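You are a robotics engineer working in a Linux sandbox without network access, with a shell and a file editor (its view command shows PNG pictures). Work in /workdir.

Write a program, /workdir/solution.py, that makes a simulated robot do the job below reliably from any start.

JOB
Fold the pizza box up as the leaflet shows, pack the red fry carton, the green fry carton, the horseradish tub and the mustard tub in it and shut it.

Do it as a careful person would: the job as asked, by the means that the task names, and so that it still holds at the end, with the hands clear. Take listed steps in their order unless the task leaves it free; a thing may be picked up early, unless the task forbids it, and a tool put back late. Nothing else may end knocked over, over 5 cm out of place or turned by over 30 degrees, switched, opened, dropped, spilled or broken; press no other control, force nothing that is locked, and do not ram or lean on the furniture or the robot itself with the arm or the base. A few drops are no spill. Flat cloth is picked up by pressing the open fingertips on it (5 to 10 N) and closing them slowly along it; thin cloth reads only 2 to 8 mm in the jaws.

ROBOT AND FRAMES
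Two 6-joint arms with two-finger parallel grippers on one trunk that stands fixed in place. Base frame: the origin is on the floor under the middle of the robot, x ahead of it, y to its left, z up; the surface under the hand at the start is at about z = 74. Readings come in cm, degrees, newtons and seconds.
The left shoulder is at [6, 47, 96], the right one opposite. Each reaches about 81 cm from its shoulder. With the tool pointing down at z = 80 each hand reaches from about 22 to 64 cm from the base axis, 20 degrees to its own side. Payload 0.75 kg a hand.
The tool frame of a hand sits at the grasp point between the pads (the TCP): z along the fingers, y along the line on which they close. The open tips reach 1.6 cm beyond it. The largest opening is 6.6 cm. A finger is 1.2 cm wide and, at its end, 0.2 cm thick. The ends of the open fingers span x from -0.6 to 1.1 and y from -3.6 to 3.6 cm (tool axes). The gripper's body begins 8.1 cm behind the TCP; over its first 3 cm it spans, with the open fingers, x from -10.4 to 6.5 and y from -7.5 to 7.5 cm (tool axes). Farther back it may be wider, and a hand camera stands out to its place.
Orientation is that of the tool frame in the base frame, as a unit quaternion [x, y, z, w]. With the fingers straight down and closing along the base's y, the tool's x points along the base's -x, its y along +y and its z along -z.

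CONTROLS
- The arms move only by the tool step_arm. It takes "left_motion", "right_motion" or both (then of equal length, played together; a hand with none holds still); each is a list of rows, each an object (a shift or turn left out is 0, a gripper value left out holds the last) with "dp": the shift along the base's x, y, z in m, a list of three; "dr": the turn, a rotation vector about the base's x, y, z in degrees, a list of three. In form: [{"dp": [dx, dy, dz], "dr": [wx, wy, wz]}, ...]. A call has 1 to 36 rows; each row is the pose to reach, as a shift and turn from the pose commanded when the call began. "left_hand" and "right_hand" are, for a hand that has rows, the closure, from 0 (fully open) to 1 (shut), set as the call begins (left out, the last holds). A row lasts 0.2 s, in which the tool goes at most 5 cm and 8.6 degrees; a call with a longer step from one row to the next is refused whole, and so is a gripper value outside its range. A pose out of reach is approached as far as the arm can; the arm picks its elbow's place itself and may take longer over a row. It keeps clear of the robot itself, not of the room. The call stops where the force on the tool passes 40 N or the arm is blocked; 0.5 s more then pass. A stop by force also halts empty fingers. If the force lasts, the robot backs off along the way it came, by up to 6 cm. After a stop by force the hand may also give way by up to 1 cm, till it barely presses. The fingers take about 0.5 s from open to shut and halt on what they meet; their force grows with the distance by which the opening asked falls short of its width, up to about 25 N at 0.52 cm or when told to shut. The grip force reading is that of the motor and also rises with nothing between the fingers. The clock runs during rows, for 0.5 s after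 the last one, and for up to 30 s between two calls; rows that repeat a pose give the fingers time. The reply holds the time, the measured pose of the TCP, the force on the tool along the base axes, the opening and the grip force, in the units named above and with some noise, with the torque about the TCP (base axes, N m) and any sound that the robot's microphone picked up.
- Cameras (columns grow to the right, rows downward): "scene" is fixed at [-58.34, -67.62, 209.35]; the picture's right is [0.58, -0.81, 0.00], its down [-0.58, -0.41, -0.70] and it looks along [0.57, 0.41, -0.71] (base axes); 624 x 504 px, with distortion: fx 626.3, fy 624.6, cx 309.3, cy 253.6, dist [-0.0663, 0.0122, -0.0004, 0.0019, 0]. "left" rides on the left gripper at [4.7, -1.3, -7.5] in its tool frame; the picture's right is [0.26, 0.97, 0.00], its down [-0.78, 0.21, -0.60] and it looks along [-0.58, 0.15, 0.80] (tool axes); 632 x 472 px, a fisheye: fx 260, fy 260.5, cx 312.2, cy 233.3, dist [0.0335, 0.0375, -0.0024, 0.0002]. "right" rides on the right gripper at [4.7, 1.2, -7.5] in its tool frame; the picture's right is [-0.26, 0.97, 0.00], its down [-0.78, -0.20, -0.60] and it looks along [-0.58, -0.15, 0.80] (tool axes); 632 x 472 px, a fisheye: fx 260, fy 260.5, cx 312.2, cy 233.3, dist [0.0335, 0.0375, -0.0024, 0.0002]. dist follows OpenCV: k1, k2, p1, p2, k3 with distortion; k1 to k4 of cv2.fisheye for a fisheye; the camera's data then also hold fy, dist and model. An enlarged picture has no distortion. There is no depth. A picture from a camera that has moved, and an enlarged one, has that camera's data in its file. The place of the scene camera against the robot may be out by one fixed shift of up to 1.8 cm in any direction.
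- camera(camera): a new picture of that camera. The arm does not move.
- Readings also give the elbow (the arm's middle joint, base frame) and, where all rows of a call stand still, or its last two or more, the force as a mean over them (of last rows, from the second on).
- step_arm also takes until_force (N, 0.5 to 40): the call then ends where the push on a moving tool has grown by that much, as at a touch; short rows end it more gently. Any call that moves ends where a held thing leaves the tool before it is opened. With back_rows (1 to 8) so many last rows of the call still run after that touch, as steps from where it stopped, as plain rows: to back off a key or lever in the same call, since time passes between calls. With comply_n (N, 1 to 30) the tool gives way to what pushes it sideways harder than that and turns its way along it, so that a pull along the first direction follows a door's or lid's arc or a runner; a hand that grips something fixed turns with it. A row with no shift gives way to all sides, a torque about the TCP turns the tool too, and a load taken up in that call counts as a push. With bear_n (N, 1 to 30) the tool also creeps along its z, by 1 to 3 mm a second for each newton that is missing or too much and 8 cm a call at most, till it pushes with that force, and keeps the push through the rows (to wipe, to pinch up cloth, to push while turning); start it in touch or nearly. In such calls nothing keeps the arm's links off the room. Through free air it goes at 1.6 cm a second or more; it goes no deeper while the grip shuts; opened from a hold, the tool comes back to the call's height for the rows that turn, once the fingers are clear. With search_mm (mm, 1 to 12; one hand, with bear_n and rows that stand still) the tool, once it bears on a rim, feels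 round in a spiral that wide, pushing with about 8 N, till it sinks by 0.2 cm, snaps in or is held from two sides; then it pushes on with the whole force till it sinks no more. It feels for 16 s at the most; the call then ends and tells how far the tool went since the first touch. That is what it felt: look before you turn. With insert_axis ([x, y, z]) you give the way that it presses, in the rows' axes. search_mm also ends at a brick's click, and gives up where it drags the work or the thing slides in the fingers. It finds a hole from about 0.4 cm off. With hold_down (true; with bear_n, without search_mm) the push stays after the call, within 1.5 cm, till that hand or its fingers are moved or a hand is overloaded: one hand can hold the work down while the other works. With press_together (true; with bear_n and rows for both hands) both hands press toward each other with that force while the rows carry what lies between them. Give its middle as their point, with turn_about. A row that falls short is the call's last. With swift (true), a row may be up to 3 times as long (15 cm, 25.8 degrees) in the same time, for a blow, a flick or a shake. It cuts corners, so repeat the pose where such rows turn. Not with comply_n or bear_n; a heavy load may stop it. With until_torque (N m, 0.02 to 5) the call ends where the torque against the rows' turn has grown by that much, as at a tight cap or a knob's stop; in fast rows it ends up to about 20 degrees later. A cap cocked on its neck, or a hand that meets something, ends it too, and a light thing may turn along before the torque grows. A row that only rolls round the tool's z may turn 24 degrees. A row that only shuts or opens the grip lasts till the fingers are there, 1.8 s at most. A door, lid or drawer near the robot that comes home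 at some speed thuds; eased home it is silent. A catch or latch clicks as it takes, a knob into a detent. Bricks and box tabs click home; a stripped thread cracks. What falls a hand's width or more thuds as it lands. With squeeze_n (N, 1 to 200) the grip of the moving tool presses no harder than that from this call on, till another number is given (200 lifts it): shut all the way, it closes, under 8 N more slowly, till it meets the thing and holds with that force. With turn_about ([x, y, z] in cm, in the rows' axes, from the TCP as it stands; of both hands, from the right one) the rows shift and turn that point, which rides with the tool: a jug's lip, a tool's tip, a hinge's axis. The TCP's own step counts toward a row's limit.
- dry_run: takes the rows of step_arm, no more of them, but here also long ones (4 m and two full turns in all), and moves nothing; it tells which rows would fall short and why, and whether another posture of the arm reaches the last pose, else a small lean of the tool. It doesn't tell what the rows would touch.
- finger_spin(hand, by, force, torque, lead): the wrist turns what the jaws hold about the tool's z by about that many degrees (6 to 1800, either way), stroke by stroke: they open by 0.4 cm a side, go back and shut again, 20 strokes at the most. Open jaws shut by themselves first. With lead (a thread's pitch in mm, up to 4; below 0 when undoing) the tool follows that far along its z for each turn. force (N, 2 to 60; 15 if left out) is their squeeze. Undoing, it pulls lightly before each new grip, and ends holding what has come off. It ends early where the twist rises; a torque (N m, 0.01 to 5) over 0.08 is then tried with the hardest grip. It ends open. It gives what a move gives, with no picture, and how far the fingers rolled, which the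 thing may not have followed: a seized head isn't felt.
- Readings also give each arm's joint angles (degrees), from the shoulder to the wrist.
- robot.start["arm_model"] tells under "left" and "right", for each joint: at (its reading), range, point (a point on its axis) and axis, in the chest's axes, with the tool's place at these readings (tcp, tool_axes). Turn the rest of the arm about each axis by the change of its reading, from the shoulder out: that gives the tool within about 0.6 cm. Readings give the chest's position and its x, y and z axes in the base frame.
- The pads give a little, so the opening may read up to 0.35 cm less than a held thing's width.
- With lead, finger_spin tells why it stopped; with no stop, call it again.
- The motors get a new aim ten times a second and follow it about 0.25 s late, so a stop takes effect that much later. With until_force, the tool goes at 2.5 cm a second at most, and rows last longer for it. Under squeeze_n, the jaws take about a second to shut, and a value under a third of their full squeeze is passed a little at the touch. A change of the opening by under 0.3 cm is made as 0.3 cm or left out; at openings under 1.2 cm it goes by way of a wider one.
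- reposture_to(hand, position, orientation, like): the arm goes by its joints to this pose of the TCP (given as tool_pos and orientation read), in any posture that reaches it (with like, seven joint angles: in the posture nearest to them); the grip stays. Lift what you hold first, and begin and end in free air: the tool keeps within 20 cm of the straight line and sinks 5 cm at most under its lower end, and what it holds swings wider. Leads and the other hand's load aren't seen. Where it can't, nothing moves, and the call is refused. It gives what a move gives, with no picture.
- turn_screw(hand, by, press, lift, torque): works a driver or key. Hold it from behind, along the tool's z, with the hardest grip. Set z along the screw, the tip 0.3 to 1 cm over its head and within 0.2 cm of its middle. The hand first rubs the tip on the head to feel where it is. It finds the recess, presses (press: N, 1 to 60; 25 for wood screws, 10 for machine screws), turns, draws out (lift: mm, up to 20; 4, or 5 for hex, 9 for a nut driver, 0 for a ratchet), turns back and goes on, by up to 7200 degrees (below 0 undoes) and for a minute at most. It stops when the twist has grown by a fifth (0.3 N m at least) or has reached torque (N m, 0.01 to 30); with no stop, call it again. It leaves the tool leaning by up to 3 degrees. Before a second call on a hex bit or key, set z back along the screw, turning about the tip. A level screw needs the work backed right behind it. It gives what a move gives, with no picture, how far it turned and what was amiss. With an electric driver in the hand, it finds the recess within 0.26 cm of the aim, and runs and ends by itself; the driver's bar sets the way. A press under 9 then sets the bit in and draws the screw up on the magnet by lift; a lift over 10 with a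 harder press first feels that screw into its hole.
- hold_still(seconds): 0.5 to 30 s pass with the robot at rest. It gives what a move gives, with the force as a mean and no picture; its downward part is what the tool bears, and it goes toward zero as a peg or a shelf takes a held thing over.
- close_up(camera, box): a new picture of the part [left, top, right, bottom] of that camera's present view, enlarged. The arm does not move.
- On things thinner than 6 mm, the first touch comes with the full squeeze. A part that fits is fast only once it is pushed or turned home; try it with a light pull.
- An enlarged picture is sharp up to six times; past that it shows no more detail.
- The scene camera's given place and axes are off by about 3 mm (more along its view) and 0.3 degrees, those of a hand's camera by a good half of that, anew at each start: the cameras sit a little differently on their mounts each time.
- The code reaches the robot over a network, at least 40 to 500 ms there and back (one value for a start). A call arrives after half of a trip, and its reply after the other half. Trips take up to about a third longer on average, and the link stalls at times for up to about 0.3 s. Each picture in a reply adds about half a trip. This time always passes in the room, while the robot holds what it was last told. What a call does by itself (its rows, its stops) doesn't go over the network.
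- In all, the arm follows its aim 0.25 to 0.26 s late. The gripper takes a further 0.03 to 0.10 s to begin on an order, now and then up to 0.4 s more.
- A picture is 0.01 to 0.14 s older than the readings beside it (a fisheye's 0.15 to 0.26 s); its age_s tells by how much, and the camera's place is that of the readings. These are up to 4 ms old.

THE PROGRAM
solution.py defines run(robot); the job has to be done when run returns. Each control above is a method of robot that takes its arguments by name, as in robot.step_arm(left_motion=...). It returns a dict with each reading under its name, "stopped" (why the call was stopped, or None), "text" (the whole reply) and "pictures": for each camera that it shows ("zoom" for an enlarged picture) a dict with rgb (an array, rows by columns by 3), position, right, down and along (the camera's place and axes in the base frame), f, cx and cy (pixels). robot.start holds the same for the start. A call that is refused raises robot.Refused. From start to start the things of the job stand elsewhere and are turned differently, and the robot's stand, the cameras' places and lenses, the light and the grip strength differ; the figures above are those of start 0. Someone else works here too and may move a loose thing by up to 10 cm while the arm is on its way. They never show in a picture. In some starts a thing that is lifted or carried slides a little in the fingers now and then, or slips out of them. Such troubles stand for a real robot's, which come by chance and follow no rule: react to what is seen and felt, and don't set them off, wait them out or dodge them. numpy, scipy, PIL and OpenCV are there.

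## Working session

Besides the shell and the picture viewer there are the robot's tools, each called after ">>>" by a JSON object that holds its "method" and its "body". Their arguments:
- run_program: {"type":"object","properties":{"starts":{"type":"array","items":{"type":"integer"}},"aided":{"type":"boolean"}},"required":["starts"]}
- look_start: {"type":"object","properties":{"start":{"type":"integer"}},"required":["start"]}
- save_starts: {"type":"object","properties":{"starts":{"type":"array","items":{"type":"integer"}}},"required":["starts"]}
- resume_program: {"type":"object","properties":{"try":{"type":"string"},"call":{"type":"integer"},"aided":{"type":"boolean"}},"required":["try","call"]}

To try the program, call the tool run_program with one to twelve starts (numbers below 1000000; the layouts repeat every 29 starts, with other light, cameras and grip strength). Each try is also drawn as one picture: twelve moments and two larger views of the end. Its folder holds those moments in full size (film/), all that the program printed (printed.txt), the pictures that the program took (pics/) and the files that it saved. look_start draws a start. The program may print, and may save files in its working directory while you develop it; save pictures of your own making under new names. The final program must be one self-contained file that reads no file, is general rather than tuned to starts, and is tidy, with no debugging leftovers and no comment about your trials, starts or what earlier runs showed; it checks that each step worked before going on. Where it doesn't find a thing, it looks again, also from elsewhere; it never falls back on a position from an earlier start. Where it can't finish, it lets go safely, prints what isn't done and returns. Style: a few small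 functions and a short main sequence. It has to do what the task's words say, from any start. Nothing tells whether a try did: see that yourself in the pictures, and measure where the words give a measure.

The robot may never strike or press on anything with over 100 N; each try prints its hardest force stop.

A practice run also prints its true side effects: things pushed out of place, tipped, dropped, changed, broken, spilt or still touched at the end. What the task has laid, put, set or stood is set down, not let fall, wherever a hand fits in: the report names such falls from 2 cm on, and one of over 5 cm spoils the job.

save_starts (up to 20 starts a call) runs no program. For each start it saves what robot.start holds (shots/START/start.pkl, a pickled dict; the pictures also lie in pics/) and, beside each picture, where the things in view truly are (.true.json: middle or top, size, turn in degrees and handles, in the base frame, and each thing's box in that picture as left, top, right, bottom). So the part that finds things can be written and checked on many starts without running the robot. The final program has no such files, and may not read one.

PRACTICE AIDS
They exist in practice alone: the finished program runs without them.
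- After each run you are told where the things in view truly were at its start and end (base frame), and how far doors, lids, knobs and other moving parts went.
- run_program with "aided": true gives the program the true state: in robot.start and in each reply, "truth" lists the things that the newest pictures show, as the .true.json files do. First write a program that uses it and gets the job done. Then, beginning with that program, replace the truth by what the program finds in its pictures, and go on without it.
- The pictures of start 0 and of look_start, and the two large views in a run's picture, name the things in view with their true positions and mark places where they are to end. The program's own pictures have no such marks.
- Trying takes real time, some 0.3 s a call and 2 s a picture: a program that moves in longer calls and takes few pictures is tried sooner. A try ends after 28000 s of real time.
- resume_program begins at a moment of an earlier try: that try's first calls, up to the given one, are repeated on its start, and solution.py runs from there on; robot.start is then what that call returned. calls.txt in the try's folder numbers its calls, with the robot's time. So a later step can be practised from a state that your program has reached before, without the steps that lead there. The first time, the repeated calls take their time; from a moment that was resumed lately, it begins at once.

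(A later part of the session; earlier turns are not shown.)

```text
truly, at the start (base frame, cm): pizza box middle [45.3, 11.2, 74.1], turned -170.0 degrees; red fry carton middle [51.5, -33.0, 75.2], turned -152.0 degrees; pizza box inside top [45.3, 11.0, 74.3], turned -170.0 degrees; green fry carton middle [69.9, -30.8, 75.2], turned 176.0 degrees; horseradish tub middle [59.7, 31.9, 75.3], turned 66.0 degrees; mustard tub middle [72.6, 38.5, 75.3], turned -65.0 degrees; pizza box front wall middle [43.2, 23.3, 74.1], turned to -0.0 degrees (shut 90.0, open 0.0); pizza box wall top middle [42.7, 26.3, 74.1], turned to -0.0 degrees (shut 90.0, open 0.0); pizza box inner wall middle [42.2, 29.2, 74.1], turned to -0.0 degrees (shut 90.0, open 0.0); pizza box right front ear middle [31.6, 21.2, 74.1], turned to -0.0 degrees (shut 90.0, open 0.0); pizza box left front ear middle [54.9, 25.3, 74.1], turned to -0.0 degrees (shut 90.0, open 0.0); pizza box right side middle [33.7, 9.2, 74.1], turned to 0.0 degrees (shut 90.0, open 0.0); pizza box left side middle [57.0, 13.2, 74.1], turned to 0.0 degrees (shut 90.0, open 0.0); pizza box right back ear middle [35.8, -2.9, 74.1], turned to 0.0 degrees (shut 90.0, open 0.0); pizza box right lid wing middle [38.9, -14.8, 74.1], turned to 0.0 degrees (shut 90.0, open 0.0); pizza box back wall middle [47.4, -1.0, 74.1], turned to -0.0 degrees (shut 90.0, open 0.0)
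truly, at the end (base frame, cm): pizza box middle [36.7, 3.8, 74.1], turned -175.0 degrees; pizza box inside top [36.7, 3.6, 74.3], turned -175.0 degrees; pizza box wall top middle [35.9, 13.1, 79.5], turned to 80.1 degrees (shut 90.0, open 0.0); blue peg tin middle [47.0, -51.0, 75.5], turned -90.0 degrees; breaded fry middle [42.3, 56.7, 75.3], turned -93.0 degrees; pizza box front wall middle [35.9, 13.4, 76.8], turned to 89.6 degrees (shut 90.0, open 0.0); pizza box inner wall middle [36.0, 12.7, 77.0], turned to 99.0 degrees (shut 90.0, open 0.0); pizza box lid flap middle [36.0, 12.3, 76.6], turned to 85.7 degrees (shut 90.0, open 0.0); breaded fry middle [42.3, 61.9, 75.3], turned -89.0 degrees; pizza box right back ear middle [31.3, -6.0, 76.8], turned to 89.5 degrees (shut 90.0, open 0.0); breaded fry middle [42.3, 67.1, 75.3], turned -92.0 degrees; pizza box back wall middle [37.5, -5.9, 76.8], turned to 87.9 degrees (shut 90.0, open 0.0); breaded fry middle [55.7, 56.7, 75.3], turned -89.0 degrees; pizza box lid middle [36.8, 3.1, 79.1], turned to 94.1 degrees (shut 90.0, open 0.0); pizza box right side middle [27.6, 3.0, 76.8], turned to 89.6 degrees (shut 90.0, open 0.0); pizza box right lid wing middle [28.3, 2.7, 77.0], turned to 97.5 degrees (shut 90.0, open 0.0)
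truly, parts that move: pizza box front wall turns from 90 (shut) to 0 (open) degrees: -0 at the start, -0.2 to 90.5 on the way, 89.6 at the end; pizza box wall top turns from 90 (shut) to 0 (open) degrees: -0 at the start, -0.1 to 96 on the way, 80.1 at the end; pizza box inner wall turns from 90 (shut) to 0 (open) degrees: -0 at the start, -0 to 109.9 on the way, 99 at the end; pizza box right front ear turns from 90 (shut) to 0 (open) degrees: -0 at the start, -47.2 to 155.5 on the way, 89.6 at the end; pizza box left front ear turns from 90 (shut) to 0 (open) degrees: -0 at the start, -16.1 to 152.5 on the way, 89.6 at the end; pizza box right side turns from 90 (shut) to 0 (open) degrees: 0 at the start, 0 to 151.4 on the way, 89.6 at the end; pizza box left side turns from 90 (shut) to 0 (open) degrees: 0 at the start, 0 to 142.1 on the way, 89.6 at the end; pizza box right back ear turns from 90 (shut) to 0 (open) degrees: 0 at the start, -47.1 to 172 on the way, 89.5 at the end

start 165: the program ran to its end; ended at 1268 s after 652 calls; force stops 1, the hardest at 40 N; side effects: none; picture: runs/086_start165/film.png
truly, at the start (base frame, cm): pizza box middle [44.0, 14.4, 74.1], turned 145.0 degrees; red fry carton middle [40.8, -30.6, 75.2], turned -1.0 degrees; pizza box inside top [43.9, 14.3, 74.3], turned 145.0 degrees; green fry carton middle [73.3, -28.2, 75.2], turned -147.0 degrees; horseradish tub middle [61.4, 45.5, 75.3], turned -95.0 degrees; mustard tub middle [42.6, 40.3, 75.3], turned -175.0 degrees; pizza box lid middle [30.2, -5.4, 74.1], turned to 0.0 degrees (shut 90.0, open 0.0); pizza box right side middle [34.3, 21.2, 74.1], turned to 0.0 degrees (shut 90.0, open 0.0); pizza box left lid wing middle [38.8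, -11.8, 74.1], turned to 0.0 degrees (shut 90.0, open 0.0); pizza box back wall middle [36.9, 4.3, 74.1], turned to -0.0 degrees (shut 90.0, open 0.0); pizza box left back ear middle [46.6, -2.4, 74.1], turned to 0.0 degrees (shut 90.0, open 0.0); pizza box right front ear middle [41.3, 31.2, 74.1], turned to -0.0 degrees (shut 90.0, open 0.0); pizza box right lid wing middle [21.1, 0.5, 74.1], turned to 0.0 degrees (shut 90.0, open 0.0); pizza box lid flap middle [23.7, -14.7, 74.1], turned to 0.0 degrees (shut 90.0, open 0.0); pizza box right back ear middle [27.3, 11.1, 74.1], turned to 0.0 degrees (shut 90.0, open 0.0); pizza box front wall middle [51.0, 24.5, 74.1], turned to -0.0 degrees (shut 90.0, open 0.0)
truly, at the end (base frame, cm): pizza box middle [35.1, 3.0, 74.1], turned -175.0 degrees; pizza box inside top [35.1, 2.8, 74.3], turned -175.0 degrees; pizza box wall top middle [34.4, 12.3, 79.5], turned to 81.1 degrees (shut 90.0, open 0.0); blue peg tin middle [47.0, -51.0, 75.5], turned -90.0 degrees; breaded fry middle [42.3, 56.7, 75.3], turned -93.0 degrees; pizza box front wall middle [34.4, 12.7, 76.8], turned to 89.5 degrees (shut 90.0, open 0.0); pizza box inner wall middle [34.4, 12.0, 76.9], turned to 98.1 degrees (shut 90.0, open 0.0); breaded fry middle [42.3, 61.9, 75.3], turned -89.0 degrees; clothes peg middle [46.0, -60.5, 74.5], turned -90.0 degrees; pizza box right back ear middle [29.7, -6.8, 76.8], turned to 90.1 degrees (shut 90.0, open 0.0); pizza box back wall middle [35.9, -6.7, 76.8], turned to 87.9 degrees (shut 90.0, open 0.0); breaded fry middle [42.3, 67.1, 75.3], turned -92.0 degrees; pizza box lid middle [35.2, 2.3, 79.1], turned to 94.2 degrees (shut 90.0, open 0.0); pizza box right side middle [26.0, 2.3, 76.8], turned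 to 89.6 degrees (shut 90.0, open 0.0); breaded fry middle [55.7, 56.7, 75.3], turned -89.0 degrees; pizza box right lid wing middle [26.8, 1.9, 77.0], turned to 97.4 degrees (shut 90.0, open 0.0)
truly, parts that move: pizza box lid turns from 90 (shut) to 0 (open) degrees: 0 at the start, -6.4 to 94.2 on the way, 94.2 at the end; pizza box right side turns from 90 (shut) to 0 (open) degrees: 0 at the start, 0 to 152.6 on the way, 89.6 at the end; pizza box left lid wing turns from 90 (shut) to 0 (open) degrees: 0 at the start, 0 to 172 on the way, 97.2 at the end; pizza box back wall turns from 90 (shut) to 0 (open) degrees: -0 at the start, -0 to 90.8 on the way, 87.9 at the end; pizza box left back ear turns from 90 (shut) to 0 (open) degrees: 0 at the start, -27.9 to 172 on the way, 90 at the end; pizza box right front ear turns from 90 (shut) to 0 (open) degrees: -0 at the start, -51.5 to 152.8 on the way, 89.6 at the end; pizza box right lid wing turns from 90 (shut) to 0 (open) degrees: 0 at the start, -0.2 to 172 on the way, 97.4 at the end; pizza box lid flap turns from 90 (shut) to 0 (open) degrees: 0 at the start, -13.6 to 115.6 on the way, 85.6 at the end

start 172: the program ran to its end; ended at 1069 s after 579 calls; force stops 1, the hardest at 56 N; side effects: none; picture: runs/086_start172/film.png
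truly, at the start (base frame, cm): pizza box middle [41.7, 13.2, 74.1], turned 170.0 degrees; red fry carton middle [44.4, -33.1, 75.2], turned 76.0 degrees; pizza box inside top [41.6, 13.1, 74.3], turned 170.0 degrees; green fry carton middle [64.0, -29.4, 75.2], turned -85.0 degrees; horseradish tub middle [48.7, 40.4, 75.3], turned 138.0 degrees; mustard tub middle [58.0, 46.4, 75.3], turned -71.0 degrees; pizza box wall top middle [44.4, 28.3, 74.1], turned to -0.0 degrees (shut 90.0, open 0.0); pizza box inner wall middle [44.9, 31.2, 74.1], turned to -0.0 degrees (shut 90.0, open 0.0); pizza box front wall middle [43.9, 25.3, 74.1], turned to -0.0 degrees (shut 90.0, open 0.0); pizza box right front ear middle [32.2, 27.4, 74.1], turned to -0.0 degrees (shut 90.0, open 0.0); pizza box left front ear middle [55.5, 23.2, 74.1], turned to -0.0 degrees (shut 90.0, open 0.0); pizza box right lid wing middle [26.6, -8.9, 74.1], turned to 0.0 degrees (shut 90.0, open 0.0); pizza box right back ear middle [27.8, 3.3, 74.1], turned to 0.0 degrees (shut 90.0, open 0.0); pizza box right side middle [30.0, 15.3, 74.1], turned to -0.0 degrees (shut 90.0, open 0.0); pizza box lid middle [37.3, -10.5, 74.1], turned to 0.0 degrees (shut 90.0, open 0.0); pizza box back wall middle [39.4, 1.1, 74.1], turned to -0.0 degrees (shut 90.0, open 0.0)
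truly, at the end (base frame, cm): pizza box middle [36.4, 2.9, 74.1], turned -174.0 degrees; pizza box inside top [36.4, 2.7, 74.3], turned -174.0 degrees; pizza box wall top middle [35.5, 12.2, 79.5], turned to 81.0 degrees (shut 90.0, open 0.0); breaded fry middle [42.3, 56.7, 75.3], turned -93.0 degrees; blue peg tin middle [47.0, -51.0, 75.5], turned -90.0 degrees; pizza box front wall middle [35.4, 12.5, 76.8], turned to 89.5 degrees (shut 90.0, open 0.0); pizza box inner wall middle [35.5, 11.8, 76.9], turned to 98.1 degrees (shut 90.0, open 0.0); pizza box lid flap middle [35.5, 11.4, 76.6], turned to 85.7 degrees (shut 90.0, open 0.0); breaded fry middle [42.3, 61.9, 75.3], turned -89.0 degrees; clothes peg middle [46.0, -60.5, 74.5], turned -90.0 degrees; pizza box right back ear middle [31.1, -7.0, 76.8], turned to 89.8 degrees (shut 90.0, open 0.0); pizza box back wall middle [37.4, -6.8, 76.8], turned to 87.9 degrees (shut 90.0, open 0.0); breaded fry middle [42.3, 67.1, 75.3], turned -92.0 degrees; breaded fry middle [55.7, 56.7, 75.3], turned -89.0 degrees; pizza box lid middle [36.5, 2.2, 79.1], turned to 94.1 degrees (shut 90.0, open 0.0); pizza box right side middle [27.3, 2.0, 76.8], turned to 89.6 degrees (shut 90.0, open 0.0)
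truly, parts that move: pizza box wall top turns from 90 (shut) to 0 (open) degrees: -0 at the start, -0 to 97.3 on the way, 81 at the end; pizza box inner wall turns from 90 (shut) to 0 (open) degrees: -0 at the start, -0 to 110.7 on the way, 98.1 at the end; pizza box front wall turns from 90 (shut) to 0 (open) degrees: -0 at the start, -0.2 to 90.5 on the way, 89.5 at the end; pizza box right front ear turns from 90 (shut) to 0 (open) degrees: -0 at the start, -43.8 to 150.1 on the way, 89.6 at the end; pizza box left front ear turns from 90 (shut) to 0 (open) degrees: -0 at the start, -71.6 to 150.3 on the way, 89.6 at the end; pizza box right lid wing turns from 90 (shut) to 0 (open) degrees: 0 at the start, -0.2 to 172 on the way, 98.1 at the end; pizza box right back ear turns from 90 (shut) to 0 (open) degrees: 0 at the start, -43.7 to 172 on the way, 89.8 at the end; pizza box right side turns from 90 (shut) to 0 (open) degrees: -0 at the start, -0 to 150.5 on the way, 89.6 at the end
```

```bash
cd /workdir/runs; cat 086_start158/res.txt | head -120; grep -E 'TROUBLE|NOT DONE|STOP|ERROR' 086_*/res.txt
```

```text
shares [0.88 0.92 0.91 0.86 0.84 0.88 0.89 0.87 0.7  0.94 0.9  0.73 0.56 0.94] [array([-0.42,  0.21, -0.15,  0.58, -3.07, -2.56, -0.74,  0.15,  0.03,  0.05,  0.03,  0.03,  0.03,  0.4 ,  0.3 ]), array([-1.57, -0.76, -0.02,  5.38,  0.67, -1.  ,  0.46, -0.29, -0.43, -0.16, -0.02, -0.05, -0.12,  0.25,  0.2 ])] [ 0.22  0.76  0.29 -0.24 -0.17 -0.02] [ 47.11  12.39 171.32]
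find red fry carton 0.77 [ 43.5 -28.5 174. ]
   true [43.5, -29.1, 75.2]  in box [-3.2  41.31  0.  ] off [0.  0.6 1. ] 
find green fry carton 0.83 [ 69.5 -28.5 164. ]
   true [69.4, -28.6, 75.2]  in box [-28.7   36.76   0.  ] off [0.1 0.1 1. ] 
find horseradish tub 0.88 [47. 41.  0.]
   true [46.9, 40.8, 75.3]  in box [  4.38 -28.26   0.  ] off [0.1 0.2 0. ] 
find mustard tub 0.74 [64.5 49.5  0. ]
   true [64.1, 49.0, 75.3]  in box [-11.33 -39.05   0.  ] off [0.4 0.5 0. ] 
-- 25 clear_away red fry carton
room red fry carton [ 43.5 -28.5] [ 55.5 -34.5]
find red fry carton 0.91 [ 43.9 -28.7 172. ]
   true [43.5, -29.1, 75.2]  in box [-3.2  41.31  0.  ] off [ 0.4  0.4 -1. ] 
transfer red fry carton (0, 0, 0, 1) [ 52.86 -33.01  79.05]
[32 75s] gripped 5.04 | 46.8 12.2 74.1 171.0 
[33 78s] over 5.04 | 46.8 12.2 74.1 171.0 
slipped red fry carton 0.76 [-0. -0.  0.] -1.0328457122323527e-13
find red fry carton 0.91 [ 55.3 -34.3  14. ]
   true [55.0, -34.5, 75.2]  in box [-15.4   44.84   0.  ] off [ 0.3  0.2 -1. ] 
[42 87s] set down | 46.8 12.2 74.1 171.0 
[42 87s] DONE clear_away red fry carton | 46.8 12.2 74.1 171.0 
-- 42 clear_away green fry carton
[42 87s] DONE clear_away green fry carton | 46.8 12.2 74.1 171.0 
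-- 42 clear_away horseradish tub
[42 87s] DONE clear_away horseradish tub | 46.8 12.2 74.1 171.0 
-- 42 clear_away mustard tub
[42 87s] DONE clear_away mustard tub | 46.8 12.2 74.1 171.0 
-- 42 raise_side ('side', 1)
slide left (array([ 0. , -4. ,  0.4]), 60, 0, -1)
slide right (array([ 0. , 27. ,  0.4]), 150, 0, 1)
[61 116s] dragged | 42.1 9.7 74.2 178.0 
hold (75, 35, 1)
panel ('side', 1) (-3, 1, 0)
[76 138s] taken 5.7 | 42.1 9.9 74.1 178.0 
[83 148s] pried True | 42.2 9.8 74.1 178.0  S+=19
[90 160s] top [-10.   6.  14.] [ 3.   -0.11 -8.19] | 42.3 9.9 74.1 178.0  S+=147 FE+=-29 BE+=-29
[98 183s] DONE raise_side ('side', 1) | 42.3 9.9 74.1 178.0  S+=89 FE+=-21 BE+=-21
-- 98 raise_side ('side', -1)
hold (105, 35, 1)
panel ('side', -1) (7, 1, 5)
[111 207s] taken 6.04 | 42.3 9.9 74.1 178.0 
[117 215s] pried False | 42.2 9.9 74.1 178.0  S-=6
[125 228s] taken 5.73 | 42.2 10.0 74.1 178.0 
[132 240s] pried True | 42.0 10.1 74.1 179.0  S-=22
[141 255s] top [-0.  2. 15.] [ -3.     0.04 -14.83] | 41.7 10.4 74.1 -178.0  S-=146 FE-=-25 BE-=-25
[149 278s] DONE raise_side ('side', -1) | 41.7 10.4 74.1 -178.0  S-=89 FE-=-18 BE-=-18
-- 149 fold_ear ('front ear', 1)
hold (90, 35, 1)
[168 319s] ear top 0.26 | 41.7 10.4 74.1 -178.0  S+=88 FE+=156
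[173 325s] DONE fold_ear ('front ear', 1) | 41.7 10.4 74.1 -178.0  S+=89 FE+=90
-- 173 fold_ear ('front ear', -1)
[182 353s] ear top 0.33 | 41.5 10.6 74.1 -178.0  S-=84 FE-=151
[187 359s] DONE fold_ear ('front ear', -1) | 41.6 10.6 74.1 -178.0  S-=88 FE-=89
-- 187 raise_front front
sweep (1, 0)
[195 372s] taken 5.83 | 41.6 10.6 74.1 -178.0 
[202 382s] pried True | 41.6 10.5 74.1 -178.0  inner=13
[205 394s] sweep [-3.  3.  7.] | 41.6 10.5 74.1 -178.0  front=86 top=81 inner=31
  seen off 210 [ 0.48 -0.62 -0.12] 0.61 front 37/46 top 89/43
[210 397s] DONE raise_front front | 41.6 10.5 74.1 -178.0  front=46 top=43 inner=15
-- 210 roll_front inner
  seen off 215 [0.31 0.21 0.23] 0.62 top 89/31
[221 424s] closed 0.0 [ 2. -3. -3.] | 41.6 10.5 74.1 -178.0  front=27 top=34 inner=10
  seen off 225 [ 0.31  0.3  -0.61] 0.64 top 6/34 inner 45/11
[225 427s] NOT DONE roll_front inner | 41.6 10.6 74.1 -177.0  front=23
  seen off 230 [ 0.29  0.27 -0.62] 0.60 top 6/34 inner 45/11
[235 448s] closed 0.0 [ 4. -4. -4.] | 41.6 10.6 74.1 -177.0 
  seen off 239 [ 0.28  0.25 -0.41] 0.65 top -1/35 inner 49/11
[239 451s] NOT DONE roll_front inner | 41.6 10.7 74.1 -177.0 
  seen off 243 [ 0.25  0.27 -0.41] 0.63 top -1/35 inner 49/11
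[248 468s] closed 0.0 [ 5. -3. -3.] | 41.6 10.7 74.1 -177.0 
  seen off 253 [ 0.26  0.29 -0.31] 0.63 top 1/35 inner 48/11
[253 471s] NOT DONE roll_front inner | 41.6 10.7 74.1 -177.0  front=20
  seen off 257 [ 0.24  0.29 -0.31] 0.64 top 1/35 inner 48/11
[263 494s] closed 0.0 [ 8. -6. -4.] | 41.6 10.7 74.1 -177.0 
  seen off 267 [ 0.35  0.34 -0.28] 0.65 top 1/35 inner 48/11
[267 497s] NOT DONE roll_front inner | 41.5 10.7 74.1 -177.0  top=35
  seen off 272 [ 0.34  0.3  -0.28] 0.62 top 1/35 inner 48/11
[278 521s] closed 0.45 [ 1. -1. -3.] | 41.5 10.7 74.1 -177.0 
  seen off 283 [ 0.35  0.34 -0.21] 0.57 top 98/35 inner 82/11
[283 524s] NOT DONE roll_front inner | 41.5 10.7 74.1 -177.0 
086_start146/res.txt:STOP stopped in row 2 (left hand): the held thing left the tool; the commanded pose is now the measured one
086_start146/res.txt:STOP stopped in row 2 (left hand): the force on the tool passed its limit at 40 N (the readings are from after the 
086_start149/res.txt:[386 714s] NOT DONE pack red fry carton | 35.6 3.2 74.1 -171.0  lid=-2
086_start149/res.txt:[389 717s] NOT DONE pack red fry carton | 35.6 3.2 74.1 -171.0 
086_start153/res.txt:[466 894s] NOT DONE pack red fry carton | 36.3 -2.7 74.1 -7.0  lid=-2
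086_start158/res.txt:[225 427s] NOT DONE roll_front inner | 41.6 10.6 74.1 -177.0  front=23
086_start158/res.txt:[239 451s] NOT DONE roll_front inner | 41.6 10.7 74.1 -177.0 
086_start158/res.txt:[253 471s] NOT DONE roll_front inner | 41.6 10.7 74.1 -177.0  front=20
086_start158/res.txt:[267 497s] NOT DONE roll_front inner | 41.5 10.7 74.1 -177.0  top=35
086_start158/res.txt:[283 524s] NOT DONE roll_front inner | 41.5 10.7 74.1 -177.0 
086_start164/res.txt:STOP stopped in row 2 (left hand): the held thing left the tool; the commanded pose is now the measured one
086_start165/res.txt:STOP stopped in row 10 (left hand): the force on the tool passed its limit at 40 N (the readings are from after the
086_start165/res.txt:STOP stopped in row 3 (right hand): the held thing left the tool; the commanded pose is now the measured one
086_start172/res.txt:STOP stopped in row 2 (right hand): the force on the tool passed its limit at 56 N (the readings are from after the
```

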